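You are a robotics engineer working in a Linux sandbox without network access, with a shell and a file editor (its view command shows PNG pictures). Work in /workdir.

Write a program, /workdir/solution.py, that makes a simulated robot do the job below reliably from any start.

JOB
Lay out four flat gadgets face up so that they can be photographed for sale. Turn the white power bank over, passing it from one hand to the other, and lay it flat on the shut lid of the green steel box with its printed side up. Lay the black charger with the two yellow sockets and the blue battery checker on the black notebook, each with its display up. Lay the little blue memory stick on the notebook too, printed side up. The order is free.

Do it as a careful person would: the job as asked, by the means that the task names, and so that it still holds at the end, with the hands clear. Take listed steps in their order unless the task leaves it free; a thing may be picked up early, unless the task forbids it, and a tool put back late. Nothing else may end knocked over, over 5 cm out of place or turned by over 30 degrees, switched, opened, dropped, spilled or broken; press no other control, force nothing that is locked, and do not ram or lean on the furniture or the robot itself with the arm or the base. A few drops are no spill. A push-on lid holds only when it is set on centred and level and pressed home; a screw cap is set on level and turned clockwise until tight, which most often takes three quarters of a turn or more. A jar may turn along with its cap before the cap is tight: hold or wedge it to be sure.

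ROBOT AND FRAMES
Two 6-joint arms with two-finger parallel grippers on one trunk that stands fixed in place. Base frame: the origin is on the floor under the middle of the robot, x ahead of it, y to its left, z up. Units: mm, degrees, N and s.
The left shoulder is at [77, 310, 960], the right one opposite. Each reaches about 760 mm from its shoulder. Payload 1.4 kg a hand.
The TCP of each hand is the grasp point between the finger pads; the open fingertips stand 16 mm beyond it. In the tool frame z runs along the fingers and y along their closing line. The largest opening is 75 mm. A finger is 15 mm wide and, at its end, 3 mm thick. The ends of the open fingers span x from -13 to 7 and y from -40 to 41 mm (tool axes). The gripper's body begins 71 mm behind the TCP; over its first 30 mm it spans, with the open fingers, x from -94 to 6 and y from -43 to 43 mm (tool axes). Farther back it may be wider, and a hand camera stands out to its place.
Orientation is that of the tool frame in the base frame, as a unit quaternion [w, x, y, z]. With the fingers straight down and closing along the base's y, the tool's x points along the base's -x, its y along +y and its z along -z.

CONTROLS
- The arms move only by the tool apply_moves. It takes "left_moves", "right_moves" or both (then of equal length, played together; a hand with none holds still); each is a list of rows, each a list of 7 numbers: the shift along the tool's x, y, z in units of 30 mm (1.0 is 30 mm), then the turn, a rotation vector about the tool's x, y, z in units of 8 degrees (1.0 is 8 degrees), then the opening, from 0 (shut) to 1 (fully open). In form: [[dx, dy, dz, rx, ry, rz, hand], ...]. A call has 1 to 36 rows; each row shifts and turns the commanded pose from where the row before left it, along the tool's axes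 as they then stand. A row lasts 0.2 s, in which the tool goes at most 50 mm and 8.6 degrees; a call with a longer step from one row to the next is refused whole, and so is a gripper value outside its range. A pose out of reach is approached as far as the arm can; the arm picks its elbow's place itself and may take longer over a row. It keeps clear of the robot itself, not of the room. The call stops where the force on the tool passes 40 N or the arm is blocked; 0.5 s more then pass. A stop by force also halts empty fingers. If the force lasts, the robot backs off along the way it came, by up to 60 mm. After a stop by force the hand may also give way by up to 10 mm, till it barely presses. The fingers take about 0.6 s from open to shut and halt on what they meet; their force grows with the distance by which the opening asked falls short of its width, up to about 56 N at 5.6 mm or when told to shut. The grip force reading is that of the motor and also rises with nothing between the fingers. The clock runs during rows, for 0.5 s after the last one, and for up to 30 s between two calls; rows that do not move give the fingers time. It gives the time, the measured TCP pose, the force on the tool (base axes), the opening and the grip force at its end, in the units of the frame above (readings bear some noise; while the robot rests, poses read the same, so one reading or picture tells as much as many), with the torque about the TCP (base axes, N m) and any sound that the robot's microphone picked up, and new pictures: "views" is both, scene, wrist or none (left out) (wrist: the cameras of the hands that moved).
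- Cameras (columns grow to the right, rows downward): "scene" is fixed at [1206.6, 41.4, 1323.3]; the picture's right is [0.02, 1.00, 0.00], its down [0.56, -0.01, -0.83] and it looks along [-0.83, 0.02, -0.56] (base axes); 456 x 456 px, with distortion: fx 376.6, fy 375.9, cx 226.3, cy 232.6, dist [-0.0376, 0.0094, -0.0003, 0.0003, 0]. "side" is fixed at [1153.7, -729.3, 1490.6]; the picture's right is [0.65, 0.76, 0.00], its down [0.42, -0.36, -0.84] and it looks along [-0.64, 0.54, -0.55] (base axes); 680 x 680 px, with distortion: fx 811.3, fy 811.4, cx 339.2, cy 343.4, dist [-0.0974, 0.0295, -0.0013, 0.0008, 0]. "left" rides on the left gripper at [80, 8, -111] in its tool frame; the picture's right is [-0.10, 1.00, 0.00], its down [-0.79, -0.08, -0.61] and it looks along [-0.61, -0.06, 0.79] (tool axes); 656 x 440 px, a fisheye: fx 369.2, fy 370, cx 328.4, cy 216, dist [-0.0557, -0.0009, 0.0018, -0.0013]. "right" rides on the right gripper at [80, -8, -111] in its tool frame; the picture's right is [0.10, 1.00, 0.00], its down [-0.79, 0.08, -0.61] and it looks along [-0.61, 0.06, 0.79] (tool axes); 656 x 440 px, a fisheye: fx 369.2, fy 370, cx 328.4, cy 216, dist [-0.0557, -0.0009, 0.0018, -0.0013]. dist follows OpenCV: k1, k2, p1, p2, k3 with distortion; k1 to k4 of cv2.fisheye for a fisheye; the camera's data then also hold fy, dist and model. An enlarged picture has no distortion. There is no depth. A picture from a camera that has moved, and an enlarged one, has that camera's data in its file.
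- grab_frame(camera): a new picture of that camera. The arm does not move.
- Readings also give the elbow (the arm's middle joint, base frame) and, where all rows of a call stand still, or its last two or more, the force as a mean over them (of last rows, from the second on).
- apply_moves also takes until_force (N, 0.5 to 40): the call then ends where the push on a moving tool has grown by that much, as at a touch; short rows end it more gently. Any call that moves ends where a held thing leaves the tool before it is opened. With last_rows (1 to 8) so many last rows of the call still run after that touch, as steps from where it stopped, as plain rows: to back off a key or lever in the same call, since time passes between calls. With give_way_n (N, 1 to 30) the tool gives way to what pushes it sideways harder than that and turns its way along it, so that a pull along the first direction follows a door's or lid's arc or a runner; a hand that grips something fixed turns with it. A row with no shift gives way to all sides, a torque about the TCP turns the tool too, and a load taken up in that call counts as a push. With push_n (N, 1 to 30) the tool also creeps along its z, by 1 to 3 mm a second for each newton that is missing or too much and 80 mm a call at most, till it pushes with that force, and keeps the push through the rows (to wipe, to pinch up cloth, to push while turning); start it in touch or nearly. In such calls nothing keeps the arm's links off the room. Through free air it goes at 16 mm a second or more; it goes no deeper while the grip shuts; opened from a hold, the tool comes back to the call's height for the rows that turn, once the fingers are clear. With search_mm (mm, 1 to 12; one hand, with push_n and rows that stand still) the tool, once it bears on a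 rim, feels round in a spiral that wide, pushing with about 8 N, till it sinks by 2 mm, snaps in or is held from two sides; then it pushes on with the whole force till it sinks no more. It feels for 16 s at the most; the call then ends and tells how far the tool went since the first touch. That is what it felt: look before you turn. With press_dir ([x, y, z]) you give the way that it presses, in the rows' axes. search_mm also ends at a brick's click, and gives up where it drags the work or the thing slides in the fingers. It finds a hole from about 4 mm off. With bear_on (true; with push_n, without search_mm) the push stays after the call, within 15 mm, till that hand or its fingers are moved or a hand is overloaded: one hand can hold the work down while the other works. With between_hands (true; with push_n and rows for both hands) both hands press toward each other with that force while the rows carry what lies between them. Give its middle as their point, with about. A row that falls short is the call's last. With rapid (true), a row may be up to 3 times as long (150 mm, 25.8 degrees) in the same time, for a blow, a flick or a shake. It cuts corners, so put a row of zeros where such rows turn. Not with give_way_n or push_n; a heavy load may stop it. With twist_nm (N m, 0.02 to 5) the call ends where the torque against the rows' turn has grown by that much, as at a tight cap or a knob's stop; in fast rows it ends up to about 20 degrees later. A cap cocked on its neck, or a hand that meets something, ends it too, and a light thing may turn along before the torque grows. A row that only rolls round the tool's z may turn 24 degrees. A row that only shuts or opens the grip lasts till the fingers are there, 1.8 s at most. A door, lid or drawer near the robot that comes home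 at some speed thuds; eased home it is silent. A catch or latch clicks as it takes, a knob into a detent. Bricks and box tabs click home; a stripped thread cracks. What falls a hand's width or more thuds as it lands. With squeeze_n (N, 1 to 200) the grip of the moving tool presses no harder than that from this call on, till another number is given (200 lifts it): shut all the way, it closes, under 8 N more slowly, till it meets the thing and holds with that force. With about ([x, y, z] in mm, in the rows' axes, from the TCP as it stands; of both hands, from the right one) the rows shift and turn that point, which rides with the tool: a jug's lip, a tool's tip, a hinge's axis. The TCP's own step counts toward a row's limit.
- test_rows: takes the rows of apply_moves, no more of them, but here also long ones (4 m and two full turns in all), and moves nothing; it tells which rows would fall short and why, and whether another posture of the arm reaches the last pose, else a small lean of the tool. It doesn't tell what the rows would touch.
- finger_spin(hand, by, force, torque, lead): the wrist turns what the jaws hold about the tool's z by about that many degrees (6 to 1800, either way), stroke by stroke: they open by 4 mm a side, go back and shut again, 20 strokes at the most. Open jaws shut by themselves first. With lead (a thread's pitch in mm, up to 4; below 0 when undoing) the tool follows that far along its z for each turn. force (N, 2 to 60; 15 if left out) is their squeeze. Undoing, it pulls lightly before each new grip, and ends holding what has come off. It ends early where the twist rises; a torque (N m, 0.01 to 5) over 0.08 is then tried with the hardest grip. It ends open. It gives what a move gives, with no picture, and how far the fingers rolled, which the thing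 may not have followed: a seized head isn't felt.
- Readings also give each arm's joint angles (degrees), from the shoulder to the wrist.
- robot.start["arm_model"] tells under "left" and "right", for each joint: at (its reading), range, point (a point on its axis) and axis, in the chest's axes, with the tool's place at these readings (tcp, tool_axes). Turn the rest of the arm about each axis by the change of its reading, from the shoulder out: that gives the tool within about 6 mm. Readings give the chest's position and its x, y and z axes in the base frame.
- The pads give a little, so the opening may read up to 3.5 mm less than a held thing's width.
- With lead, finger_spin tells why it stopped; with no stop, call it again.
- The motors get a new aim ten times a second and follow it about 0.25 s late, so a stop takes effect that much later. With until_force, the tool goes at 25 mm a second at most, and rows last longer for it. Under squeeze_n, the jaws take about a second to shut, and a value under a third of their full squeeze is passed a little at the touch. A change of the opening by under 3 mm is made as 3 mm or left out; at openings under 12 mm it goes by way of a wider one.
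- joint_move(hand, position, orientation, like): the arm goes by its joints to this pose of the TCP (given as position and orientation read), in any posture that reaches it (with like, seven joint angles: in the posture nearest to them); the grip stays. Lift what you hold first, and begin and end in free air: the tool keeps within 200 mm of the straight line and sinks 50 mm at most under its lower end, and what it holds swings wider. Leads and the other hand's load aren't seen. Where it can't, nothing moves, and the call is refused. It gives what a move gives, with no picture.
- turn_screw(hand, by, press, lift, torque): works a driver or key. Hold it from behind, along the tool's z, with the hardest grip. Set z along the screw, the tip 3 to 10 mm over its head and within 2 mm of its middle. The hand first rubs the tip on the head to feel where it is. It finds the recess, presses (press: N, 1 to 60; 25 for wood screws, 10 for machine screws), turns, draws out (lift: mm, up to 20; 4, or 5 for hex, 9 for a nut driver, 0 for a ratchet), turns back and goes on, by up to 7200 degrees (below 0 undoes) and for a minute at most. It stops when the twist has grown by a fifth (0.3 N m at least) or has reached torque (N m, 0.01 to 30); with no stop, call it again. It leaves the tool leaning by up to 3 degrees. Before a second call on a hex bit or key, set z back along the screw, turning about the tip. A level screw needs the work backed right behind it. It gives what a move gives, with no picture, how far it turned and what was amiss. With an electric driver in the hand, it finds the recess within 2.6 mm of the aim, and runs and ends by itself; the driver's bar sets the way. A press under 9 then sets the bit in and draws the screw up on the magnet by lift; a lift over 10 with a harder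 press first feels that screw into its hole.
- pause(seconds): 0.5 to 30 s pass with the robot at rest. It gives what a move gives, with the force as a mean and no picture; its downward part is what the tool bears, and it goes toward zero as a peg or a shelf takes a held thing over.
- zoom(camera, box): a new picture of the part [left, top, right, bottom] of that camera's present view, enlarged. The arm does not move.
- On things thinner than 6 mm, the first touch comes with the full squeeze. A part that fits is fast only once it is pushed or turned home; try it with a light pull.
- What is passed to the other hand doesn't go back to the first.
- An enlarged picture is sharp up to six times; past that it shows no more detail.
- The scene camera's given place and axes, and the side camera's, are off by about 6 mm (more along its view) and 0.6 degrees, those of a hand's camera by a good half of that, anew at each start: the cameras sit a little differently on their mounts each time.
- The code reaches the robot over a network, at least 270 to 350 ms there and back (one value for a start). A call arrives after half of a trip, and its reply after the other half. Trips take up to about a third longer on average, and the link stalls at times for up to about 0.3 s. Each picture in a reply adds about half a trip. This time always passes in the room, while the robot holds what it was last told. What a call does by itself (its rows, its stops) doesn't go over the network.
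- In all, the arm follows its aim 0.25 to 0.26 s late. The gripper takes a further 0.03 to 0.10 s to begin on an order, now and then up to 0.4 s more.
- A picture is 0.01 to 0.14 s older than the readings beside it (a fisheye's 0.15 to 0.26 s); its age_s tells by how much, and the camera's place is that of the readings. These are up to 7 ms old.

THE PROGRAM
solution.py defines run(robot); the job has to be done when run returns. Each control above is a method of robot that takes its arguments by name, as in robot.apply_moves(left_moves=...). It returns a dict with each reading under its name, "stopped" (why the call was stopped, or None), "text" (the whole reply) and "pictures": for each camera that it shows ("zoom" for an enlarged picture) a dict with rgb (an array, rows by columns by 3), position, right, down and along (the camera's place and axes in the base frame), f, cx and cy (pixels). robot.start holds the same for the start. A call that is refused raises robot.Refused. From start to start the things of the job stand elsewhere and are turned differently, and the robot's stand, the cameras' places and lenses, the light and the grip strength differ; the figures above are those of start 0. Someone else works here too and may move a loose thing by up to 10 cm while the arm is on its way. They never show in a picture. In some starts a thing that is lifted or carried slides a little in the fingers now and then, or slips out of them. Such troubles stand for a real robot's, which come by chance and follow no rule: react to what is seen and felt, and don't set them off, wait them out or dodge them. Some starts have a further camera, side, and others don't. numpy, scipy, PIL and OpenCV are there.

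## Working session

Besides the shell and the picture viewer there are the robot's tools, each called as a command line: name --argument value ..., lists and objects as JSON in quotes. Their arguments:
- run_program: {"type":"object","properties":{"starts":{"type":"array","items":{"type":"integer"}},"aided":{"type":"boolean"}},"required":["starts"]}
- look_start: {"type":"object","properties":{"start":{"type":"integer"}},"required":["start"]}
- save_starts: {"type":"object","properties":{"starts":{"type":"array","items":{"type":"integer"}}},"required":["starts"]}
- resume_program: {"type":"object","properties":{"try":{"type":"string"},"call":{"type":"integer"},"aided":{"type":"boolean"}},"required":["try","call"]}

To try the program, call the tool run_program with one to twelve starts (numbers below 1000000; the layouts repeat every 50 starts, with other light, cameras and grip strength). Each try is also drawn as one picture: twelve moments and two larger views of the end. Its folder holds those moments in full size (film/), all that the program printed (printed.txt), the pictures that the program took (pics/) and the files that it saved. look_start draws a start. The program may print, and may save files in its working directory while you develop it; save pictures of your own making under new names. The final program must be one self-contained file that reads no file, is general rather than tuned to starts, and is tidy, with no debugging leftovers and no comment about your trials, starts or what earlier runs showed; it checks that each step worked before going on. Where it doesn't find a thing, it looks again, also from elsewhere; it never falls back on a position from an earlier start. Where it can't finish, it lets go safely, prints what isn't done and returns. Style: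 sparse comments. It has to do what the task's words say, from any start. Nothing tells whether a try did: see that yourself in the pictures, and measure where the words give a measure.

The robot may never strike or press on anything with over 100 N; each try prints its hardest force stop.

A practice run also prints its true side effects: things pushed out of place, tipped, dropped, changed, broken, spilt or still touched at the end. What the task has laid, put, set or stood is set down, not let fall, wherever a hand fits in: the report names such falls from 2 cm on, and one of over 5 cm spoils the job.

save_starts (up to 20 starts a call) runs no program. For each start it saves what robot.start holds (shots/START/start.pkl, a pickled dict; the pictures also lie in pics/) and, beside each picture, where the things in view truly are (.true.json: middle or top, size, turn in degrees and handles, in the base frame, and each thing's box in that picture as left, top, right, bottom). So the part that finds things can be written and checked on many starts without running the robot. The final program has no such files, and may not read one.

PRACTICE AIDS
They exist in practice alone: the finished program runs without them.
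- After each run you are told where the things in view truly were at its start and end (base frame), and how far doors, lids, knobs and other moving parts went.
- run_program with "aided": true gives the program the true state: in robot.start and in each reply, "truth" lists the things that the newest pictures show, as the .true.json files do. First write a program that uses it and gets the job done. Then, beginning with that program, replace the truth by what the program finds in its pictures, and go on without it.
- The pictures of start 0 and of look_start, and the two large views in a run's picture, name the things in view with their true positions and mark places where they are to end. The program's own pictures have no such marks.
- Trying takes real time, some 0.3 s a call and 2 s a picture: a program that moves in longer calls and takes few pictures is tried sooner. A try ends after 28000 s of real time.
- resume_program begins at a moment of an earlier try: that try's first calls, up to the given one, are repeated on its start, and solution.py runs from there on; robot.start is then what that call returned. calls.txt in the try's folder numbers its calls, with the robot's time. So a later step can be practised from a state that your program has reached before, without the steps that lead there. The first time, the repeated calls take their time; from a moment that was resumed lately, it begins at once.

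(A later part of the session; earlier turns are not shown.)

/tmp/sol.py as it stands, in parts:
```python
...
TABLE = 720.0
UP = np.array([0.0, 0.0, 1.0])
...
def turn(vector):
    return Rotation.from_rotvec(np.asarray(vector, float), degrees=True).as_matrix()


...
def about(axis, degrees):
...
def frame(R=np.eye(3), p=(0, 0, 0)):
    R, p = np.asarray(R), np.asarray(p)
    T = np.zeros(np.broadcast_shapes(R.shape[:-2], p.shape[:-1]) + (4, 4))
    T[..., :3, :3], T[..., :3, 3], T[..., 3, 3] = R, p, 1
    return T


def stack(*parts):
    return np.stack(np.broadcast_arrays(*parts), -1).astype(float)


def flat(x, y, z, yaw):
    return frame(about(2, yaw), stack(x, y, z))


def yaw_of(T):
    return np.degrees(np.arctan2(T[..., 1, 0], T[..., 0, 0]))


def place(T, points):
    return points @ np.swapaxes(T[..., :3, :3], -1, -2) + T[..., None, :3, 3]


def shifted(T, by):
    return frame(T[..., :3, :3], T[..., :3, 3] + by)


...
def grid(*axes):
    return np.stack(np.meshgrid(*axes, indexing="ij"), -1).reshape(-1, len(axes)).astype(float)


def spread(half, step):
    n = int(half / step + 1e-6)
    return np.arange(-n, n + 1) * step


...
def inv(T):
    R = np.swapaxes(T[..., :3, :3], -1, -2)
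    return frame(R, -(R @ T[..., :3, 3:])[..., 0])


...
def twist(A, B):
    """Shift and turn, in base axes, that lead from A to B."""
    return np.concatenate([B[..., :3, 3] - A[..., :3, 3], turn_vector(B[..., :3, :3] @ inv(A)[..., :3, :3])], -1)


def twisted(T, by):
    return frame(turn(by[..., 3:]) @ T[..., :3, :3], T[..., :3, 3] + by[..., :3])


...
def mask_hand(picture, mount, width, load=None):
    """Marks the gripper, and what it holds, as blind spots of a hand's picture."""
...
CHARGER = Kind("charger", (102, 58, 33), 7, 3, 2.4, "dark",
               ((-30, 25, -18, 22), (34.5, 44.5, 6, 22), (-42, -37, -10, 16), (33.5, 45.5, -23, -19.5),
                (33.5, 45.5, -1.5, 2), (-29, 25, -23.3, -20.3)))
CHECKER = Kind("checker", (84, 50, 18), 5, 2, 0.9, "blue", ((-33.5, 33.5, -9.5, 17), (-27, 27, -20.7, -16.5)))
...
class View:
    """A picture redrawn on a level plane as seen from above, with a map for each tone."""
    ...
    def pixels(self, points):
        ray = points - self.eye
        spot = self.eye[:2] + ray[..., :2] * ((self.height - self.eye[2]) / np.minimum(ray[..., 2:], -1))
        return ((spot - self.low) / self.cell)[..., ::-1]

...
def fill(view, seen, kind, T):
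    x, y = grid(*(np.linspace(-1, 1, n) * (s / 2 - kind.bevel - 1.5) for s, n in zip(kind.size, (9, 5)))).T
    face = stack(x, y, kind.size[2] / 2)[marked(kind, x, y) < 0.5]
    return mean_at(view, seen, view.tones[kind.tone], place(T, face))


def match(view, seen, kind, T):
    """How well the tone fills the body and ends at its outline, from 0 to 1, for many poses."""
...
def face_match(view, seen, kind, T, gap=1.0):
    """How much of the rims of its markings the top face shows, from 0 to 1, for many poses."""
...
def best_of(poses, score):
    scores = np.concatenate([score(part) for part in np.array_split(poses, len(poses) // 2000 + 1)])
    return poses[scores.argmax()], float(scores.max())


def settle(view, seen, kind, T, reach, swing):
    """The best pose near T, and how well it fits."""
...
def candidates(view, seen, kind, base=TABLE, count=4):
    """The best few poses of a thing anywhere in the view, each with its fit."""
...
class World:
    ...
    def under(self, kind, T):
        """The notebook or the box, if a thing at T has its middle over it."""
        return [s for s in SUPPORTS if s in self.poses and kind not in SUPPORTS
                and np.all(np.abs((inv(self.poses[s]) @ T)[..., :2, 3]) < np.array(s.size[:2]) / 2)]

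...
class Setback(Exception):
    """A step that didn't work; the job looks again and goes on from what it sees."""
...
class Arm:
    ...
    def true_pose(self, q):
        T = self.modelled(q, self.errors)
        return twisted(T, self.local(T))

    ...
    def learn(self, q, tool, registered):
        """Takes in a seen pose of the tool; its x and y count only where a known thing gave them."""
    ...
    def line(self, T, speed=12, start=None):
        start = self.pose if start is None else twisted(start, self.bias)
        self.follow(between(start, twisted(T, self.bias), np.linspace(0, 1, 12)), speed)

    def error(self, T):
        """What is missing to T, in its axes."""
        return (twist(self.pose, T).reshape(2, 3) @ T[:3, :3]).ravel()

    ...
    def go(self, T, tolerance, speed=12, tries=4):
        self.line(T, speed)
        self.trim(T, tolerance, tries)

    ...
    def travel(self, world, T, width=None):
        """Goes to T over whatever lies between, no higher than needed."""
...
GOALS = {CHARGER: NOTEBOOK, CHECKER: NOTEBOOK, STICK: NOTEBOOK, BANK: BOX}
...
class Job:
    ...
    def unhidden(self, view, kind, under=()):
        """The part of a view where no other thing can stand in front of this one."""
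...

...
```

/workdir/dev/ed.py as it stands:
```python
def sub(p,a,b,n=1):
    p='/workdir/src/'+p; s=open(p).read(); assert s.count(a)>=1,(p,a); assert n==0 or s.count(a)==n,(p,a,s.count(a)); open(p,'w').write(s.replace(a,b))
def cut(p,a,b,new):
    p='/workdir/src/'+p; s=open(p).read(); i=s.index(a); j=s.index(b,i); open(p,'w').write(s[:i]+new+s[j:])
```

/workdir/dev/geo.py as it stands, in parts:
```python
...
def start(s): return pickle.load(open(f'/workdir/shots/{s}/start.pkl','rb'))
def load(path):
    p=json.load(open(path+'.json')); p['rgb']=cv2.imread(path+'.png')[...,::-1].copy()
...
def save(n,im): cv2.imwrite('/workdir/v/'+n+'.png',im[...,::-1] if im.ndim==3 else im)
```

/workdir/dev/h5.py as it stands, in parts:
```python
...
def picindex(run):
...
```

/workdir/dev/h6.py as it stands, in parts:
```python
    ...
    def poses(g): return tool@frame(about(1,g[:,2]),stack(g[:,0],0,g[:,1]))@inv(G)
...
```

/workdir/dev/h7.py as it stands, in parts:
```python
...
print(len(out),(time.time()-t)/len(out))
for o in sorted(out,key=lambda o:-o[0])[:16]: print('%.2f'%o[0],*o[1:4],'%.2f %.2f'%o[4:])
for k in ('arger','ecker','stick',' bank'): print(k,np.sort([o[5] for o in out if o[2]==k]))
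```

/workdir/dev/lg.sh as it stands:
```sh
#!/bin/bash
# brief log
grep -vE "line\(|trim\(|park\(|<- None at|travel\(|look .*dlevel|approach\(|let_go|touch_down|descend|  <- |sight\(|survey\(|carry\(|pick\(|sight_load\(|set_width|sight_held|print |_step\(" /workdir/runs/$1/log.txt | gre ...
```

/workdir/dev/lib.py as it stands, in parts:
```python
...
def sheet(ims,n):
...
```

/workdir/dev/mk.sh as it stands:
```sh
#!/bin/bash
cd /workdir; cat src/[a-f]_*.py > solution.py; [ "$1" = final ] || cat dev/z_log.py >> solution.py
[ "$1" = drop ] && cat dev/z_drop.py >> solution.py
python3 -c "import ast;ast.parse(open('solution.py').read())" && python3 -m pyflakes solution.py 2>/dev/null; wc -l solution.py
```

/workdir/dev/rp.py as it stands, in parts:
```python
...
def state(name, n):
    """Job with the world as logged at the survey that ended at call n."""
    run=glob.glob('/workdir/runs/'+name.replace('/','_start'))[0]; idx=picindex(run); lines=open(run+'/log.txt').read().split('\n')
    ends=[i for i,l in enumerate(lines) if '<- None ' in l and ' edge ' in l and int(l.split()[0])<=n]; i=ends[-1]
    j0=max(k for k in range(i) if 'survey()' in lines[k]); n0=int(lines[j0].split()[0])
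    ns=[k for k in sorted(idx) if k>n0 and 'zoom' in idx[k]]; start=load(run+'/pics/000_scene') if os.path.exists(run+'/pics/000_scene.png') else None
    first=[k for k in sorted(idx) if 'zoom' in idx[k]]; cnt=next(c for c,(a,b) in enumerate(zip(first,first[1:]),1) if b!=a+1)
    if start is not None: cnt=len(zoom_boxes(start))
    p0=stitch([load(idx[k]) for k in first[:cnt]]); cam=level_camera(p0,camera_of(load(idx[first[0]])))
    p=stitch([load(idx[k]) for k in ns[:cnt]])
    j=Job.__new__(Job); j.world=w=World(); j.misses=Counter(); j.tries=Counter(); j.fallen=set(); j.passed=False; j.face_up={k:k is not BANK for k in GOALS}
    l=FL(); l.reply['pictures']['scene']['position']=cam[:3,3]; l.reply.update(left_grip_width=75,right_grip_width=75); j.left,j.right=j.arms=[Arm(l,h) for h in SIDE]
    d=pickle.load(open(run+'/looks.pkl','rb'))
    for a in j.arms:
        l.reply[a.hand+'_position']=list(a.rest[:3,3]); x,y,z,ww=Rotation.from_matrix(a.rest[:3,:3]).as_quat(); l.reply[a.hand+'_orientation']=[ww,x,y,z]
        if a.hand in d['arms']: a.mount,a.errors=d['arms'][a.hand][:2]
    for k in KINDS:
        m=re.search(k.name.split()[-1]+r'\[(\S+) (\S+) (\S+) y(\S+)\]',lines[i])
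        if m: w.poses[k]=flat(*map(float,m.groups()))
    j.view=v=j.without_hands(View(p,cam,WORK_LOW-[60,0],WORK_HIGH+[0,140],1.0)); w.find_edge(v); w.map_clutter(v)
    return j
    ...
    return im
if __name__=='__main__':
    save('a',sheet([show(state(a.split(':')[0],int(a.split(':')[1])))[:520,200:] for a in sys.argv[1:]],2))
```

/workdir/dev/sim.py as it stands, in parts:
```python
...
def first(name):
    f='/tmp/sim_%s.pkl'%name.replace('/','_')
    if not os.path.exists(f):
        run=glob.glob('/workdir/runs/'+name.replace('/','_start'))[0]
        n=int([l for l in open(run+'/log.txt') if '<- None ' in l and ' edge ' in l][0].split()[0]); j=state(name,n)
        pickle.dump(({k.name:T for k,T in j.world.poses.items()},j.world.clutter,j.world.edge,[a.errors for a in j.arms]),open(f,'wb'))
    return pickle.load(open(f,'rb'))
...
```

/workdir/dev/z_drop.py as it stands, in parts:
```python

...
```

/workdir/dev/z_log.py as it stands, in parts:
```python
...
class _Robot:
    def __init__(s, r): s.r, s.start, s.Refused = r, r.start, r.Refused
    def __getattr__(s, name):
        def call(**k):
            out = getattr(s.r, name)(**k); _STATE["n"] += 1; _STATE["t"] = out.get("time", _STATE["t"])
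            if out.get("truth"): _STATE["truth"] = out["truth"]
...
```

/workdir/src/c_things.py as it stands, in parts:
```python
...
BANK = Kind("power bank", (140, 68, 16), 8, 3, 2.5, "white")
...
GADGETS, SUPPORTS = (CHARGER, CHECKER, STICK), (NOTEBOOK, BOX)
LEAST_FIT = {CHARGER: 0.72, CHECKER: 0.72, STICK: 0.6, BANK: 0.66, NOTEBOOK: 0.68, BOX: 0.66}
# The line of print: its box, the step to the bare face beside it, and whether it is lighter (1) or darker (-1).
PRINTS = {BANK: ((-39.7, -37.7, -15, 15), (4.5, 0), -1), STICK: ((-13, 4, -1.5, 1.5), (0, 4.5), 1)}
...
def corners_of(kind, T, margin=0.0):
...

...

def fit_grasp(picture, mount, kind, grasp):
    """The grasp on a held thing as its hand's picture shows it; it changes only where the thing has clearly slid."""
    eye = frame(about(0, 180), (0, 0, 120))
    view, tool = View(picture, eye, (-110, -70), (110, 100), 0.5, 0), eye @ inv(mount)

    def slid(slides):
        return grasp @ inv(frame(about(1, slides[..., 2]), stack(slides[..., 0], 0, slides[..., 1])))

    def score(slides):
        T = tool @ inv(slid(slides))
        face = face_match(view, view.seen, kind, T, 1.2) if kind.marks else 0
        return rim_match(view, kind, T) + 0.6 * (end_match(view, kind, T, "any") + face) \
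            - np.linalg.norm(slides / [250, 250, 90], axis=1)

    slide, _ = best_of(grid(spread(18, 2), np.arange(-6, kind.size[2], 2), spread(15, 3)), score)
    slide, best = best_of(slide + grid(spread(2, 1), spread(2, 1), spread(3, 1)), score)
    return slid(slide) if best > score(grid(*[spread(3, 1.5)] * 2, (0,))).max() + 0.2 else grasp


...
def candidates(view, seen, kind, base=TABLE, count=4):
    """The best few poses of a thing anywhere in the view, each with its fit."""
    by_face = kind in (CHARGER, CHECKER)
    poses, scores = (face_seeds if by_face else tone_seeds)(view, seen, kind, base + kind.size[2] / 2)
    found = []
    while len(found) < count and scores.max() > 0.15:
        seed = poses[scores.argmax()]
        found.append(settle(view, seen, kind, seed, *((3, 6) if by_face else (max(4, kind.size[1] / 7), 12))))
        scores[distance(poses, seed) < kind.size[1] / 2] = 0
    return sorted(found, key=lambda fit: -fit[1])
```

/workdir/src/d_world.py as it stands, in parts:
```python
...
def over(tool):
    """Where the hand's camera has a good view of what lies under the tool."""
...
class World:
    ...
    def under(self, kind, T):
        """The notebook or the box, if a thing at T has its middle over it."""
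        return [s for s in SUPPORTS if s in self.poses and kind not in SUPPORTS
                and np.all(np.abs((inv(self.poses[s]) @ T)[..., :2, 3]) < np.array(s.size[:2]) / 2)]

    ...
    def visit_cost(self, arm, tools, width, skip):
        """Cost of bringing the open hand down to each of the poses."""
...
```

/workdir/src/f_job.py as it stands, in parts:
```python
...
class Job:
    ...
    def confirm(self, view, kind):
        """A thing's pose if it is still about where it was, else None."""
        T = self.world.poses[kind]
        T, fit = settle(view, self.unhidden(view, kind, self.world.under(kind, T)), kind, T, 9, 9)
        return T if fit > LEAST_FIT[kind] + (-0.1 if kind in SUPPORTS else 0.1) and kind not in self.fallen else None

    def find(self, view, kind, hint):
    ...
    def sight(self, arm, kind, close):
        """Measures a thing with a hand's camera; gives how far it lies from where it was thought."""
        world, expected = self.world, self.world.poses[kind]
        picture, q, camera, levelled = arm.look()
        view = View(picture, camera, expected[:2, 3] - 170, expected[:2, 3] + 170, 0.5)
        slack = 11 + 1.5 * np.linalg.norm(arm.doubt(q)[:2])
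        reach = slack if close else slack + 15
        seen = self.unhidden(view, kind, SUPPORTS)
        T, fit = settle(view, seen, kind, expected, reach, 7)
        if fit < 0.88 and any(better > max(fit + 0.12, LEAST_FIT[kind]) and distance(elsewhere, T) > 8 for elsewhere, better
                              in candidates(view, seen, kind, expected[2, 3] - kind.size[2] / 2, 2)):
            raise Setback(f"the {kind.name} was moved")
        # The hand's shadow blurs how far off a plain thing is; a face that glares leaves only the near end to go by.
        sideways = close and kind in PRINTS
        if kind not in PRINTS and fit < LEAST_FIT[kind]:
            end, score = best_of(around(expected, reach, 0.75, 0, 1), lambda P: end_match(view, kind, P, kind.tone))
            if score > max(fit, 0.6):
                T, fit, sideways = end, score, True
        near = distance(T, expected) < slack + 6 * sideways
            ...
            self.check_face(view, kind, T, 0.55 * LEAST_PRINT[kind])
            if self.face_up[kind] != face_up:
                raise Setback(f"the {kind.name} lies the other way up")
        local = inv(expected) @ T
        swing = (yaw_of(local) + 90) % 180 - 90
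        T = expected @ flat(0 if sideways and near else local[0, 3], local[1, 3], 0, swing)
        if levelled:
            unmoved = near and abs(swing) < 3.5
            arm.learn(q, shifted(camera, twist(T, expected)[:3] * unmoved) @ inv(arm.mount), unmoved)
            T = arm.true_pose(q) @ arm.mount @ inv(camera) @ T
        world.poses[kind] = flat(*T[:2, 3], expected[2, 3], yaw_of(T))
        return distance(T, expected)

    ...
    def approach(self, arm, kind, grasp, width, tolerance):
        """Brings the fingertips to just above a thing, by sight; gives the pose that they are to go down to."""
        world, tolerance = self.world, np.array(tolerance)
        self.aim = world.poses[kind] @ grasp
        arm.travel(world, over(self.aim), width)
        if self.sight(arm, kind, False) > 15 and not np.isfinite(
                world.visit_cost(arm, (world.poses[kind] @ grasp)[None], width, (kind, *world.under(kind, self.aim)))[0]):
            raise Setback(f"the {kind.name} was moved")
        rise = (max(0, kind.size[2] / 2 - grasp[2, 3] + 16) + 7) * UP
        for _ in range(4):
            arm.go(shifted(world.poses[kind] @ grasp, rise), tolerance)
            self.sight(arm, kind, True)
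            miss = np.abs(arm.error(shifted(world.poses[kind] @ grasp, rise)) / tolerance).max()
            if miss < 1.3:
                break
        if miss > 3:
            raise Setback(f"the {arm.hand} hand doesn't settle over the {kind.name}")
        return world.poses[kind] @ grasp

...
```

View /workdir/v/near.png

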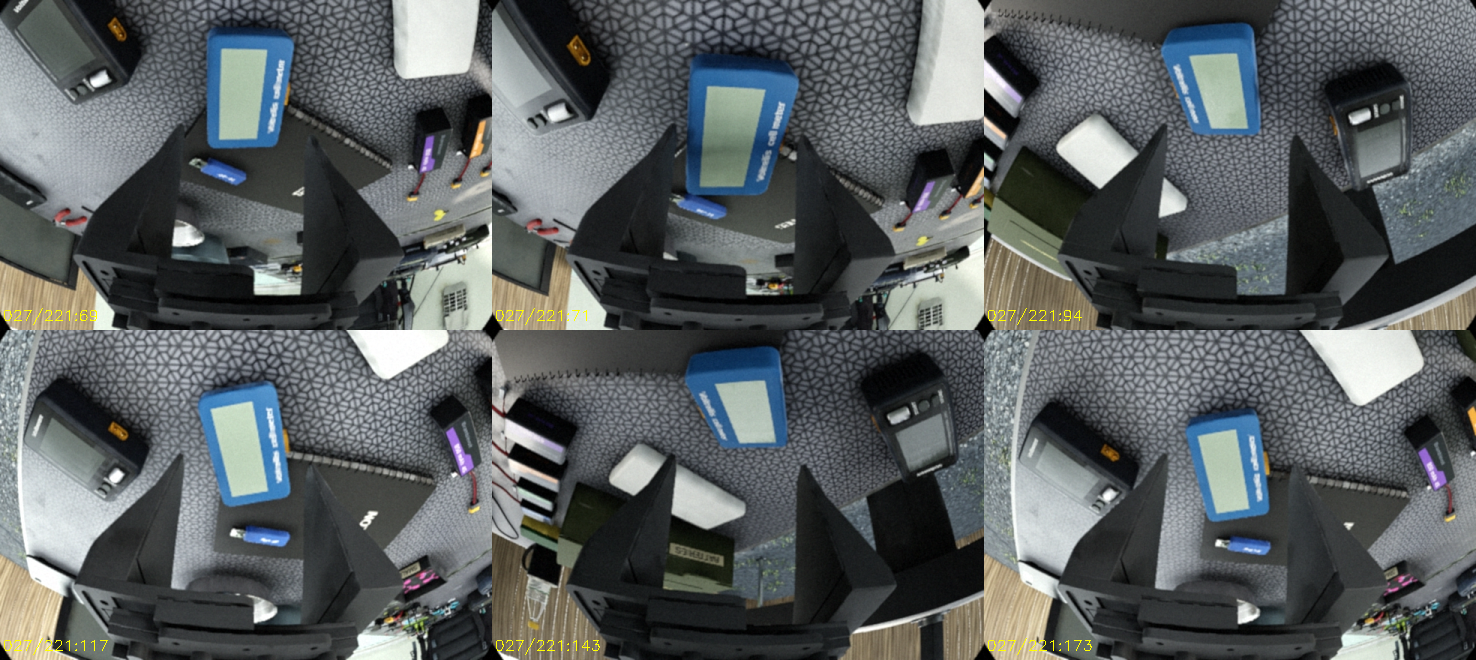

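```bash
cd /workdir/dev; cat > t21.py <<'EOF'
from rp import *
np.set_printoptions(precision=1,suppress=True)
def lean(view, seen, kind, T, base):
    face = UP * kind.size[2] / 2
    def posed(by):
        R = about(2, yaw_of(T) + by[..., 2]) @ turn(stack(by[..., 3], by[..., 4], 0))
        ray = place(T, stack(by[..., 0], by[..., 1], face[2]))  - view.eye
        z = base + np.abs(R[..., 2, :]) @ kind.size / 2 + R[..., 2, :] @ face
        return frame(R, view.eye + ray * ((z - view.eye[2]) / ray[..., 2])[..., None] - R @ face)
    def score(by):
        P=posed(by)
        if kind in (CHARGER,CHECKER): return face_match(view, seen, kind, P, gap)
        return match(view, seen, kind, P)
    by, step = np.zeros(5), np.array([4, 4, 6, 11, 11])
    for scale, gap in ((1, 3), (0.6, 2), (0.3, 1.4), (0.15, 1), (0.08, 1)):
        by, fit = best_of(by + grid(*[spread(2, 1)] * 5) * step * scale, score)
    P=posed(by[None])[0]
    if kind in (CHARGER,CHECKER): fit*=min(1.0, 0.4 + float(fill(view, seen, kind, P)))
    return P, fit, by
def wire(im,v,k,T,c,s):
    h=np.array(k.size)/2; C=grid(*zip(-h,h))
    for a in C:
        for b in C:
            if np.count_nonzero(a-b)==1: 
                p=v.pixels(place(T,np.array([a,b]))); cv2.line(im,tuple((p[0]*s).astype(int).tolist()),tuple((p[1]*s).astype(int).tolist()),c,1)
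def crop(v,k,T):
    s=2*v.cell; im=cv2.resize(v.rgb,None,fx=s,fy=s); wire(im,v,k,T,(255,0,0),s); p=(v.pixels(T[None,:3,3])[0]*s).astype(int)+150
    return np.pad(im,((150,150),(150,150),(0,0)))[p[1]-150:p[1]+150,p[0]-150:p[0]+150]
def handview(name,n,T):
    run=glob.glob('/workdir/runs/'+name.replace('/','_start'))[0]; d=pickle.load(open(run+'/looks.pkl','rb'))
    L=[L for L in d['looks'] if L['n']==n]
    if not L: return None
    L=L[0]; p=mask_hand(load(picindex(run)[n]),d['arms'][L['hand']][0],66)
    return View(p,L['camera'],T[:2,3]-170,T[:2,3]+170,0.5)
if __name__=='__main__':
  ims=[]
  for n,m in ((66,69),(91,94),(114,117),(127,130),(140,143),(170,173)):
    j=state('027/221',n+1); v=j.view; k=CHECKER; seen=j.unhidden(v,k)
    c=candidates(v,seen,k); t=time.time(); T,fit,by=lean(v,seen,k,c[0][0],TABLE)
    print(n,'flat',c[0][0][:3,3],round(c[0][1],2),'lean',T[:3,3],yaw_of(T).round(),by[3:],round(fit,2),'%.1fs'%(time.time()-t)); ims.append(crop(v,k,T))
    v=handview('027/221',m,T); F,f=settle(v,v.seen,k,flat(*T[:2,3],729,yaw_of(T)),25,7); T2,fit,by=lean(v,v.seen,k,F,TABLE)
    print('   hand flat',F[:3,3],round(f,2),'lean',T2[:3,3],yaw_of(T2).round(),by[3:],round(fit,2),'| in plane',round(settle(v,v.seen,k,T,25,7)[1],2)); ims.append(crop(v,k,T2))
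  save('a',sheet(ims,4))
EOF
python3 t21.py
```

```text
66 flat [440.4 -55.  729. ] 0.64 lean [450.  -49.5 742.3] 148.0 [ 7.7 14.3] 1.09 0.1s
   hand flat [451.2 -47.9 729. ] 0.84 lean [448.9 -48.9 741.4] 147.0 [ 6.8 13.5] 1.12 | in plane 1.12
91 flat [441.1 -51.9 729. ] 0.66 lean [449.3 -47.2 740.8] 150.0 [ 6.8 12.7] 1.1 0.1s
   hand flat [443.1 -40.  729. ] 0.85 lean [445.6 -45.1 740.7] 150.0 [ 6.6 12.7] 1.12 | in plane 1.11
114 flat [441.4 -52.1 729. ] 0.75 lean [451.4 -44.3 741.2] 139.0 [ 4.9 14.3] 1.1 0.1s
   hand flat [442.3 -50.2 729. ] 0.78 lean [442.2 -49.8 740.6] 138.0 [ 5.1 13.4] 1.11 | in plane 1.11
127 flat [441.6 -52.  729. ] 0.74 lean [451.6 -44.2 741.2] 139.0 [ 4.9 14.3] 1.1 0.1s
   hand flat [443.9 -53.7 729. ] 0.77 lean [442.3 -50.5 741. ] 138.0 [ 5.8 13.4] 1.12 | in plane 1.12
140 flat [441.5 -51.8 729. ] 0.76 lean [451.6 -44.2 741.2] 140.0 [ 4.9 14.3] 1.1 0.1s
   hand flat [437.3 -44.5 729. ] 0.84 lean [439.3 -50.8 740.6] 139.0 [ 4.9 13.4] 1.13 | in plane 1.13
170 flat [436.5 -42.9 729. ] 0.78 lean [451.7 -43.7 741.2] 138.0 [ 4.9 14.3] 1.09 0.1s
   hand flat [443.4 -50.  729. ] 0.8 lean [442.9 -49.3 741. ] 137.0 [ 5.7 13.5] 1.11 | in plane 1.1
```

View /workdir/v/a.png

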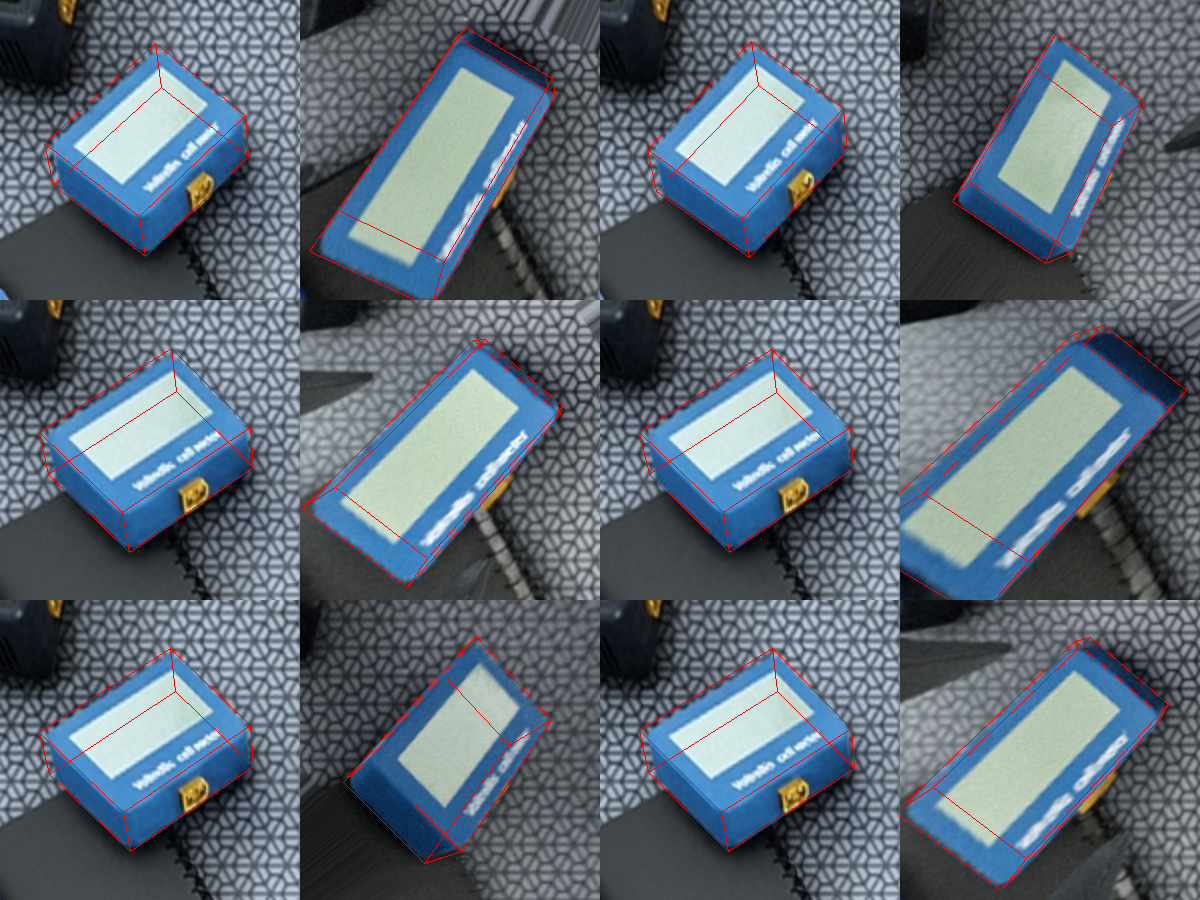

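```bash
cd /workdir/dev; nproc; cat > t22.py <<'EOF'
from t21 import *
from multiprocessing import Pool
def one(run):
    name=run.split('/')[-1].replace('_start','/'); out=[]
    lines=open(run+'/log.txt').read().split('\n'); ends=[int(l.split()[0]) for l in lines if '<- None ' in l and ' edge ' in l]
    for n in (ends[0],ends[-1]):
        try: j=state(name,n)
        except Exception as e: continue
        v,w=j.view,j.world
        for k in GOALS:
            if k not in w.poses: continue
            T=w.poses[k]; seen=j.unhidden(v,k,w.under(k,T)); F,f=settle(v,seen,k,T,9,9); P,fit,by=lean(v,seen,k,F,T[2,3]-k.size[2]/2)
            out.append((name,n,k.name,f,fit,np.hypot(*by[3:]),by[3:]))
    return out
if __name__=='__main__':
    cv2.setNumThreads(1)
    with Pool(4) as p: res=sum(p.map(one,sorted(glob.glob('/workdir/runs/02[0-7]_*'))),[])
    pickle.dump(res,open('/tmp/t22.pkl','wb'))
    for k in GOALS:
        r=[x for x in res if x[2]==k.name]; g=np.array([x[4]-x[3] for x in r]); print(k.name,len(r),'gain pct',np.percentile(g,[50,90,98,100]).round(2).tolist(),'tilt',np.percentile([x[5] for x in r],[50,90,98,100]))
        for x in sorted(r,key=lambda x:x[3]-x[4])[:7]: print('   ',x[0],x[1],'%.2f %.2f'%x[3:5],x[6])
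EOF
time OMP_NUM_THREADS=1 python3 t22.py
```

```text
2multiprocessing.pool.RemoteTraceback: 
"""
Traceback (most recent call last):
  File "/workdir/dev/t22.py", line 5, in one
    lines=open(run+'/log.txt').read().split('\n'); ends=[int(l.split()[0]) for l in lines if '<- None ' in l and ' edge ' in l]
          ~~~~^^^^^^^^^^^^^^^^
FileNotFoundError: [Errno 2] No such file or directory: '/workdir/runs/020_start160/log.txt'
"""

The above exception was the direct cause of the following exception:

Traceback (most recent call last):
  File "/workdir/dev/t22.py", line 17, in <module>
    with Pool(4) as p: res=sum(p.map(one,sorted(glob.glob('/workdir/runs/02[0-7]_*'))),[])
                               ~~~~~^^^^^^^^^^^^^^^^^^^^^^^^^^^^^^^^^^^^^^^^^^^^^^^^^^
FileNotFoundError: [Errno 2] No such file or directory: '/workdir/runs/020_start160/log.txt'

real	2m3.973s
user	3m58.960s
sys	0m4.973s
```

```bash
cd /workdir/dev; sed -i "s#sorted(glob.glob('/workdir/runs/02\[0-7\]_\*'))#[os.path.dirname(f) for f in sorted(glob.glob('/workdir/runs/02[1-7]_*/looks.pkl'))]#; s/Pool(4)/Pool(2)/" t22.py; time OMP_NUM_THREADS=1 python3 t22.py
```

```text
charger 120 gain pct [0.0, 0.01, 0.02, 0.04] tilt [ 1.2  2.2  3.4 32. ]
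    022/156 12 0.91 0.96 [1.6 0.9]
    022/171 12 1.11 1.14 [1.6 0.9]
    026/31 14 1.08 1.11 [0.8 0. ]
    026/32 12 1.09 1.11 [0.8 0. ]
    027/221 12 1.11 1.12 [1.6 0. ]
    027/232 208 1.12 1.14 [ 1.6 -0.9]
    023/204 194 0.99 1.00 [-1.6 -0.8]
checker 120 gain pct [0.0, 0.0, 0.0, 0.23] tilt [ 0.9  1.2  1.9 43.7]
    027/221 419 0.21 0.45 [ 12.9 -41.8]
    023/204 194 0.78 0.78 [0.  0.9]
    022/165 153 1.11 1.12 [-0.9  1.6]
    024/211 12 1.10 1.10 [-0.8  0. ]
    023/179 163 1.07 1.08 [0.  0.8]
    022/165 20 1.15 1.16 [-0.9  0.9]
    024/214 12 1.10 1.10 [-0.8  0. ]
memory stick 120 gain pct [0.04, 0.14, 0.2, 0.2] tilt [10.1 21.6 29.4 35.9]
    024/210 36 0.49 0.70 [ 9.9 -0.8]
    022/175 168 0.79 0.99 [ 5.6 -8.6]
    025/215 200 0.78 0.98 [ 0.7 -8.2]
    024/215 1138 0.80 1.00 [-0.2 -8.2]
    026/30 173 0.73 0.92 [19.6 10.8]
    023/178 188 0.80 0.98 [-18.7  17.6]
    027/224 193 0.73 0.91 [-20.9  21.6]
power bank 120 gain pct [0.01, 0.07, 0.3, 0.34] tilt [ 3.1  7.4 17.3 21.3]
    025/215 18 0.63 0.98 [17.8  1.6]
    024/215 18 0.63 0.98 [17.8  1.6]
    024/215 1138 0.66 0.97 [16.2  1.6]
    022/165 20 0.70 0.99 [-21.2  -1.6]
    027/223 12 0.80 0.97 [ 8.5 -1.6]
    026/30 21 0.82 0.99 [ 6.8 -1.6]
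    026/39 153 0.78 0.93 [-3.3  0. ]
real	2m13.546s
user	4m1.778s
sys	0m4.790s
```

```bash
cd /workdir/dev; cat > e1.py <<'EOF'
from ed import *
sub('c_things.py','''# The line of print:''','''LEAN_GAIN = {CHARGER: 0.1, CHECKER: 0.1, BANK: 0.2}   # how much better a propped pose has to fit than a flat one
# The line of print:''')
sub('c_things.py','''def fit_grasp(picture''','''def lean(view, seen, kind, T):
    """The best pose near the flat pose T of a thing that is propped up on one side, and how well it fits."""
    half, by = np.array(kind.size) / 2, np.zeros(5)

    def posed(by):
        R = about(2, yaw_of(T) + by[:, 2]) @ turn(by[:, 3:] @ np.eye(2, 3))
        ray = place(T, stack(by[:, 0], by[:, 1], half[2])) - view.eye
        top = T[2, 3] - half[2] + np.abs(R[:, 2]) @ half + R[:, 2, 2] * half[2]
        return frame(R, view.eye + ray * ((top - view.eye[2]) / ray[:, 2])[:, None] - R[:, :, 2] * half[2])

    def score(by):
        return face_match(view, seen, kind, posed(by), gap) if kind.marks else match(view, seen, kind, posed(by))

    for scale, gap in ((1, 3), (0.6, 2), (0.3, 1.4), (0.15, 1), (0.08, 1)):
        by, fit = best_of(by + grid(*[spread(2, 1)] * 5) * [4, 4, 6, 11, 11] * scale, score)
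    return posed(by[None])[0], fit


def fit_grasp(picture''')
sub('c_things.py','''        found.append(settle(view, seen, kind, seed, *((3, 6) if by_face else (max(4, kind.size[1] / 7), 12))))
''','''        T, fit = settle(view, seen, kind, seed, *((3, 6) if by_face else (max(4, kind.size[1] / 7), 12)))
        if kind in LEAN_GAIN and 0.3 < fit < 1:
            propped, better = lean(view, seen, kind, T)
            if better > max(0.9, fit + LEAN_GAIN[kind]) and fill(view, seen, kind, propped) > 0.5:
                T, fit = propped, better - 0.05
        found.append((T, fit))
''')
sub('d_world.py','''        """The notebook or the box, if a thing at T has its middle over it."""
        return [s for s in SUPPORTS if s in self.poses and kind not in SUPPORTS
                and np.all(np.abs((inv(self.poses[s]) @ T)[..., :2, 3]) < np.array(s.size[:2]) / 2)]''','''        """The notebook or the box, if a thing at T has its middle over it, or its low side where it is propped."""
        foot = place(T, -np.clip(10 * T[None, 2, :3], -1, 1) * kind.size / 2)
        return [s for s in SUPPORTS if s in self.poses and kind not in SUPPORTS
                and np.all(np.abs(place(inv(self.poses[s]), foot)[0, :2]) < np.array(s.size[:2]) / 2)]''')
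sub('f_job.py','''        """A thing's pose if it is still about where it was, else None."""
        T = self.world.poses[kind]
        T, fit = settle(view, self.unhidden(view, kind, self.world.under(kind, T)), kind, T, 9, 9)
        return T if fit > LEAST_FIT[kind] + (-0.1 if kind in SUPPORTS else 0.1) and kind not in self.fallen else None
''','''        """A thing's pose if it still lies flat about where it was, else None."""
        T = self.world.poses[kind]
        if kind in self.fallen or T[2, 2] < 0.9999:
            return None
        T, fit = settle(view, self.unhidden(view, kind, self.world.under(kind, T)), kind, T, 9, 9)
        return T if fit > LEAST_FIT[kind] + (-0.1 if kind in SUPPORTS else 0.1) else None
''')
sub('f_job.py','''candidates(view, seen, kind, expected[2, 3] - kind.size[2] / 2, 2)):''','''candidates(view, seen, kind, corners_of(kind, expected)[:, 2].min(), 2)):''')
sub('f_job.py','''            arm.learn(q, shifted(camera, twist(T, expected)[:3] * unmoved) @ inv(arm.mount), unmoved)
            T = arm.true_pose(q) @ arm.mount @ inv(camera) @ T
        world.poses[kind] = flat(*T[:2, 3], expected[2, 3], yaw_of(T))
''','''            arm.learn(q, shifted(camera, twist(T, expected)[:3] * [unmoved, unmoved, 0]) @ inv(arm.mount), unmoved)
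            T = arm.true_pose(q) @ arm.mount @ inv(camera) @ T
        world.poses[kind] = twisted(expected, twist(expected, T) * [1, 1, 0, 0, 0, 1])
''')
sub('f_job.py','''        self.aim = world.poses[kind] @ grasp
        arm.travel(world, over(self.aim), width)
        if self.sight(arm, kind, False) > 15 and not np.isfinite(
                world.visit_cost(arm, (world.poses[kind] @ grasp)[None], width, (kind, *world.under(kind, self.aim)))[0]):
            raise Setback(f"the {kind.name} was moved")
        rise = (max(0, kind.size[2] / 2 - grasp[2, 3] + 16) + 7) * UP
        for _ in range(4):
            arm.go(shifted(world.poses[kind] @ grasp, rise), tolerance)
            self.sight(arm, kind, True)
            miss = np.abs(arm.error(shifted(world.poses[kind] @ grasp, rise)) / tolerance).max()
''','''        self.aim, skip = world.poses[kind] @ grasp, (kind, *world.under(kind, world.poses[kind]))
        arm.travel(world, over(self.aim), width)
        moved = self.sight(arm, kind, False) > 15
        if moved and not np.isfinite(world.visit_cost(arm, world.poses[kind] @ grasp[None], width, skip)[0]):
            raise Setback(f"the {kind.name} was moved")
        above = shifted(grasp, (max(0, kind.size[2] / 2 - grasp[2, 3] + 16) + 7) * UP)
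        for _ in range(4):
            arm.go(world.poses[kind] @ above, tolerance)
            self.sight(arm, kind, True)
            miss = np.abs(arm.error(world.poses[kind] @ above) / tolerance).max()
''')
EOF
python3 e1.py; ./mk.sh; grep -n "under(" ../src/*.py | cut -c1-170
```

```text
1936 solution.py
../src/d_world.py:103:    def under(self, kind, T):
../src/d_world.py:159:        return self.visit_cost(arm, T @ grasps, GRIPS[kind][0], (kind, *self.under(kind, T), *ignore))
../src/f_job.py:76:        T, fit = settle(view, self.unhidden(view, kind, self.world.under(kind, T)), kind, T, 9, 9)
../src/f_job.py:93:                if world.under(kind, T) == under and T[0, 3] > world.edge and fit > least:
../src/f_job.py:123:        strength, in_view = print_strength(view, self.unhidden(view, kind, self.world.under(kind, T)), kind, T)
../src/f_job.py:212:        self.aim, skip = world.poses[kind] @ grasp, (kind, *world.under(kind, world.poses[kind]))
../src/f_job.py:426:        if cost.min() > 3 + 2 * self.tries[BANK] and not world.under(BANK, world.poses[BANK]):
```

```bash
cd /workdir/dev; cat > e1.py <<'EOF'
from ed import *
sub('d_world.py','''        foot = place(T, -np.clip(10 * T[None, 2, :3], -1, 1) * kind.size / 2)
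''','''        foot = T @ frame(p=-np.clip(10 * T[..., 2, :3], -1, 1) * kind.size / 2)
''')
sub('d_world.py','''np.all(np.abs(place(inv(self.poses[s]), foot)[0, :2]) <''','''np.all(np.abs((inv(self.poses[s]) @ foot)[..., :2, 3]) <''')
EOF
python3 e1.py; ./mk.sh; cat t14.py | head -30; sed -n '50,62p' ../runs/027_start221/calls.txt | cut -c1-100
```

```text
1936 solution.py
from st import *
from p3 import FL
def job(run):
    p,cam,ok=cached(run); j=Job.__new__(Job); j.world=World(); j.misses=Counter(); j.fallen=set()
    l=FL(); l.reply.update(left_grip_width=75,right_grip_width=75); j.arms=[Arm(l,h) for h in SIDE]
    for a in j.arms: l.reply[a.hand+'_position']=list(a.rest[:3,3]); x,y,z,w=Rotation.from_matrix(a.rest[:3,:3]).as_quat(); l.reply[a.hand+'_orientation']=[w,x,y,z]
    return j,j.without_hands(View(p,cam,WORK_LOW-[60,0],WORK_HIGH+[0,140],1.0))
def one(a):
    s,run=a; j,v=job(run); j.world.find_edge(v); out=[]
    for k in KINDS:
        j.find(v,k,None); G=tp(s,k)
        if k not in j.world.poses: out.append(k.name+' MISSING')
        elif G is not None and np.linalg.norm((j.world.poses[k]-G)[:2,3])>22: out.append('%s off %s'%(k.name,(j.world.poses[k]-G)[:2,3]))
    return s,out
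if __name__=='__main__':
    cv2.setNumThreads(1)
    print([r for r in Pool(2).map(one,runs().items()) if r[1]])
    j,v=job('/workdir/runs/022_start173'); save('a',(v.rgb*(0.4+0.6*v.seen[...,None])).astype(np.uint8))
50 83.0 s apply_moves
51 85.0 s apply_moves
52 86.5 s apply_moves
53 88.5 s apply_moves
54 92.0 s apply_moves
55 92.4 s zoom
56 92.9 s zoom
57 93.4 s zoom
58 93.9 s zoom
59 94.5 s zoom
60 95.0 s zoom
61 98.8 s grab_frame
62 101.0 s grab_frame
```

resume_program --try "027_start221" --call 54

```text
start 221: the program ran to its end; ended at 92 s after 0 calls; force stops 0; side effects: blue battery checker was let fall 2 cm into its place; picture: runs/028_start221/film.png
truly, at the start (base frame, mm): power bank middle [430.0, 99.0, 728.0], turned 81.0 degrees; battery box lid middle [419.0, 248.0, 792.0], turned to -0.0 degrees (shut 0.0, open 105.0); black dual charger middle [346.0, -120.0, 736.0], turned -11.0 degrees; notebook middle [575.0, -72.0, 726.0], turned -61.0 degrees; blue battery checker middle [345.0, 36.0, 729.0], turned -167.0 degrees; usb stick middle [411.0, -346.0, 724.0], turned -179.0 degrees; battery box catch middle [420.0, 167.0, 799.0], turned to 0.0 degrees (shut 0.0, open 90.0); dual charger store key middle [380.0, -142.0, 753.0], slid to -0.0 (shut 0.0, open 2.0); dual charger start key middle [382.0, -133.0, 753.0], slid to -0.0 (shut 0.0, open 2.0); dual charger current roller middle [386.0, -114.0, 751.0], turned to -0.0 degrees (shut 0.0, open 360.0); dual charger power inlet middle [371.0, -95.0, 734.0], slid to -0.0 (shut 0.0, open 0.0); battery checker socket middle [340.0, 60.0, 729.0], slid to -0.0 (shut 0.0, open 0.0); green steel battery box middle [420.0, 244.0, 757.0], turned 0.0 degrees; orange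 flight battery middle [601.0, 148.0, 733.0], turned 1.0 degrees; purple flight battery middle [601.0, 82.0, 733.0], turned -4.0 degrees; green flight battery middle [601.0, 213.0, 733.0], turned -2.0 degrees
truly, at the end (base frame, mm): power bank middle [430.0, 99.0, 728.0], turned 81.0 degrees; battery box lid middle [419.0, 248.0, 792.0], turned to -0.0 degrees (shut 0.0, open 105.0); black dual charger middle [346.0, -120.0, 736.0], turned -11.0 degrees; notebook middle [575.0, -72.0, 726.0], turned -61.0 degrees; blue battery checker middle [453.0, -48.0, 742.0], turned 147.0 degrees; usb stick middle [534.0, -123.0, 737.0], turned -157.0 degrees; battery box catch middle [420.0, 167.0, 799.0], turned to 0.0 degrees (shut 0.0, open 90.0); dual charger left socket middle [326.0, -146.0, 734.0], slid to -0.0 (shut 0.0, open 0.0); green steel battery box middle [420.0, 244.0, 757.0], turned 0.0 degrees; dual charger store key middle [380.0, -142.0, 753.0], slid to -0.0 (shut 0.0, open 2.0); dual charger start key middle [382.0, -133.0, 753.0], slid to -0.0 (shut 0.0, open 2.0); dual charger current roller middle [386.0, -114.0, 751.0], turned to -0.0 degrees (shut 0.0, open 360.0); dual charger power inlet middle [371.0, -95.0, 734.0], slid to -0.0 (shut 0.0, open 0.0); kitchen scale middle [380.0, -550.0, 729.0], turned -90.0 degrees; kitchen scale tare button middle [294.0, -605.0, 739.0], slid to -0.0 (shut 0.0, open 2.0); battery checker socket middle [467.0, -28.0, 739.0], slid to -0.0 (shut 0.0, open 0.0)
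truly, parts that move: battery box lid turns from 0 (shut) to 105 (open) degrees: -0 at the start, -0 to -0 on the way, -0 at the end; battery box catch turns from 0 (shut) to 90 (open) degrees: 0 at the start, 0 to 0 on the way, 0 at the end; dual charger store key slides from 0 (shut) to 2 (open) mm: -0 at the start, -0 to -0 on the way, -0 at the end; dual charger start key slides from 0 (shut) to 2 (open) mm: -0 at the start, -0 to -0 on the way, -0 at the end; dual charger current roller turns from 0 (shut) to 360 (open) degrees: -0 at the start, -0 to -0 on the way, -0 at the end; dual charger power inlet slides from 0 (shut) to 0 (open) mm: -0 at the start, -0 to -0 on the way, -0 at the end; battery checker socket slides from 0 (shut) to 0 (open) mm: -0 at the start, -0 to 0.3 on the way, -0 at the end; kitchen scale tare button slides from 0 (shut) to 2 (open) mm: -0 at the start, -0 to -0 on the way, -0 at the end
Traceback (most recent call last):
  File "solution.py", line 1924, in run
    try: _run(_Robot(robot))
         ~~~~^^^^^^^^^^^^^^^
  File "solution.py", line 1826, in run
    Job(robot).run()
    ~~~^^^^^^^
  File "solution.py", line 1356, in __init__
    self.left, self.right = self.arms = [Arm(self.link, hand) for hand in SIDE]
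                                         ~~~^^^^^^^^^^^^^^^^^
  File "solution.py", line 1104, in __init__
    x, y, _ = link.reply["pictures"]["scene"]["position"]
              ~~~~~~~~~~~~~~~~~~~~~~^^^^^^^^^
KeyError: 'scene'

calls 0 t 0
```

```bash
cd /workdir/dev; python3 - <<'EOF'
s=open('z_log.py').read()
s=s.replace('''    def __init__(s, r): s.r, s.start, s.Refused = r, r.start, r.Refused
''','''    def __init__(s, r):
        s.r, s.start, s.Refused = r, r.start, r.Refused
        if "scene" not in s.start["pictures"]: s.start = dict(s.start, pictures=r.grab_frame(camera="scene")["pictures"]); _STATE["n"] += 1
''')
open('z_log.py','w').write(s)
EOF
./mk.sh
```

```text
1938 solution.py
```

resume_program --try "027_start221" --call 54

```text
start 221: the program ran to its end; ended at 317 s after 132 calls; force stops 0; side effects: none; picture: runs/029_start221/film.png
truly, at the start (base frame, mm): power bank middle [430.0, 99.0, 728.0], turned 81.0 degrees; battery box lid middle [419.0, 248.0, 792.0], turned to -0.0 degrees (shut 0.0, open 105.0); black dual charger middle [346.0, -120.0, 736.0], turned -11.0 degrees; notebook middle [575.0, -72.0, 726.0], turned -61.0 degrees; blue battery checker middle [345.0, 36.0, 729.0], turned -167.0 degrees; usb stick middle [411.0, -346.0, 724.0], turned -179.0 degrees; battery box catch middle [420.0, 167.0, 799.0], turned to 0.0 degrees (shut 0.0, open 90.0); dual charger store key middle [380.0, -142.0, 753.0], slid to -0.0 (shut 0.0, open 2.0); dual charger start key middle [382.0, -133.0, 753.0], slid to -0.0 (shut 0.0, open 2.0); dual charger current roller middle [386.0, -114.0, 751.0], turned to -0.0 degrees (shut 0.0, open 360.0); dual charger power inlet middle [371.0, -95.0, 734.0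], slid to -0.0 (shut 0.0, open 0.0); battery checker socket middle [340.0, 60.0, 729.0], slid to -0.0 (shut 0.0, open 0.0); green steel battery box middle [420.0, 244.0, 757.0], turned 0.0 degrees; orange flight battery middle [601.0, 148.0, 733.0], turned 1.0 degrees; purple flight battery middle [601.0, 82.0, 733.0], turned -4.0 degrees; green flight battery middle [601.0, 213.0, 733.0], turned -2.0 degrees
truly, at the end (base frame, mm): power bank middle [420.0, 251.0, 801.0], turned -89.0 degrees; battery box lid middle [419.0, 248.0, 792.0], turned to -0.0 degrees (shut 0.0, open 105.0); black dual charger middle [631.0, -83.0, 749.0], turned 28.0 degrees; notebook middle [575.0, -72.0, 726.0], turned -61.0 degrees; blue battery checker middle [522.0, -64.0, 742.0], turned -151.0 degrees; usb stick middle [534.0, -123.0, 737.0], turned -157.0 degrees; battery box catch middle [420.0, 167.0, 799.0], turned to 0.0 degrees (shut 0.0, open 90.0); green steel battery box middle [420.0, 244.0, 757.0], turned 0.0 degrees; kitchen scale middle [380.0, -550.0, 729.0], turned -90.0 degrees; kitchen scale tare button middle [294.0, -605.0, 739.0], slid to -0.0 (shut 0.0, open 2.0); blue flight battery middle [601.0, 279.0, 733.0], turned 3.0 degrees; sponge middle [585.0, 400.0, 736.0]; green flight battery middle [601.0, 213.0, 733.0], turned -2.0 degrees; battery checker socket middle [510.0, -43.0, 742.0], slid to -0.0 (shut 0.0, open 0.0); steel parts dish middle [605.0, -285.0, 741.0], turned -90.0 degrees
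truly, parts that move: battery box lid turns from 0 (shut) to 105 (open) degrees: -0 at the start, -0 to -0 on the way, -0 at the end; battery box catch turns from 0 (shut) to 90 (open) degrees: 0 at the start, 0 to 0 on the way, 0 at the end; dual charger store key slides from 0 (shut) to 2 (open) mm: -0 at the start, -0 to -0 on the way, -0 at the end; dual charger start key slides from 0 (shut) to 2 (open) mm: -0 at the start, -0 to -0 on the way, -0 at the end; dual charger current roller turns from 0 (shut) to 360 (open) degrees: -0 at the start, -0 to -0 on the way, -0 at the end; dual charger power inlet slides from 0 (shut) to 0 (open) mm: -0 at the start, -0 to 0.3 on the way, -0 at the end; battery checker socket slides from 0 (shut) to 0 (open) mm: -0 at the start, -0 to 0.3 on the way, -0 at the end; kitchen scale tare button slides from 0 (shut) to 2 (open) mm: -0 at the start, -0 to -0 on the way, -0 at the end
Done: all four things lie in their places.
calls 132 t 312
```

```bash
cd /workdir/dev; cat > endpics.py <<'EOF'
from h5 import *
ims=[]
for a in sys.argv[1:]:
    run=glob.glob('/workdir/runs/'+a.replace('/','_start'))[0]; idx=picindex(run); ns=sorted(idx)[-2:]
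    for n in ns:
        im=cv2.resize(load(idx[n])['rgb'],(300,300),interpolation=cv2.INTER_AREA); cv2.putText(im,a,(2,290),0,0.5,(255,255,0),1); ims.append(im)
save('a',sheet(ims,4))
EOF
python3 endpics.py 027/225 027/227 027/222 027/226; cd ..; for s in 225 227; do dev/lg.sh 027_start$s 170 | sed -n '/DROP/,$p' | grep -vE "settle|held|follow_supp" | head -24; done
```

```text
155 DROP after 11 of 17 rows ([457.  -33.5 838.4] [ 60.4   2.7 -22.1])
156 !! travel: Setback dropped for practice
156 !! pass_over: Setback dropped for practice
156 recover()
191 pass_over(power bank)
191 plan_pass(power bank, right, <-55.4 0.0 9.2 az-0.0 t-40.0 r0.0>, left, <38.3 -0.0 9.4 az180.0 t-36.0 r0.0>) -> [440.0 -140.0 770.0 y90.0] 
194 take_over(power bank, ([ 440.6 -173.8  784.6] [-2.9  1.5 86. ]), <38.3 -0.0 9.4 az180.0 t-36.0 r0.0>)
218 lay(left, [478.8 207.6 802.0 y-180.0], box)
220 SLID power bank [-17.  -0.  -4.   0.  -3.   0.]
232 recover()
232 set_aside(left, False)
232 lay(left, [435.0 -30.0 728.0 y-140.0], None, False)
234 SLID power bank [13.  0. -6.  0.  0.  0.]
261 lay(left, [479.1 207.6 802.0 y-180.0], box)
279 recover()
279 run() -> None 
279 cpu 47
114 DROP after 13 of 17 rows ([362.6  41.1 899.2] [ 72.3   5.1 -17.2])
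115 !! travel: Setback dropped for practice
115 !! pass_over: Setback dropped for practice
115 recover()
137 pass_over(power bank)
137 plan_pass(power bank, right, ([-26.4  -0.   -9.7] [ 31.3   0.  177.3]), left, <14.2 0.0 10.1 az-0.0 t-25.0 r0.0>) -> ([360.  60. 950.] [-89.4  11.8  11.8]) 
140 take_over(power bank, ([362.8  59.6 950.4] [-89.3  12.1  12.3]), <14.2 0.0 10.1 az-0.0 t-25.0 r0.0>)
151 lay(left, [368.7 202.3 802.0 y-0.0], box)
167 recover()
167 run() -> None 
167 cpu 40
```

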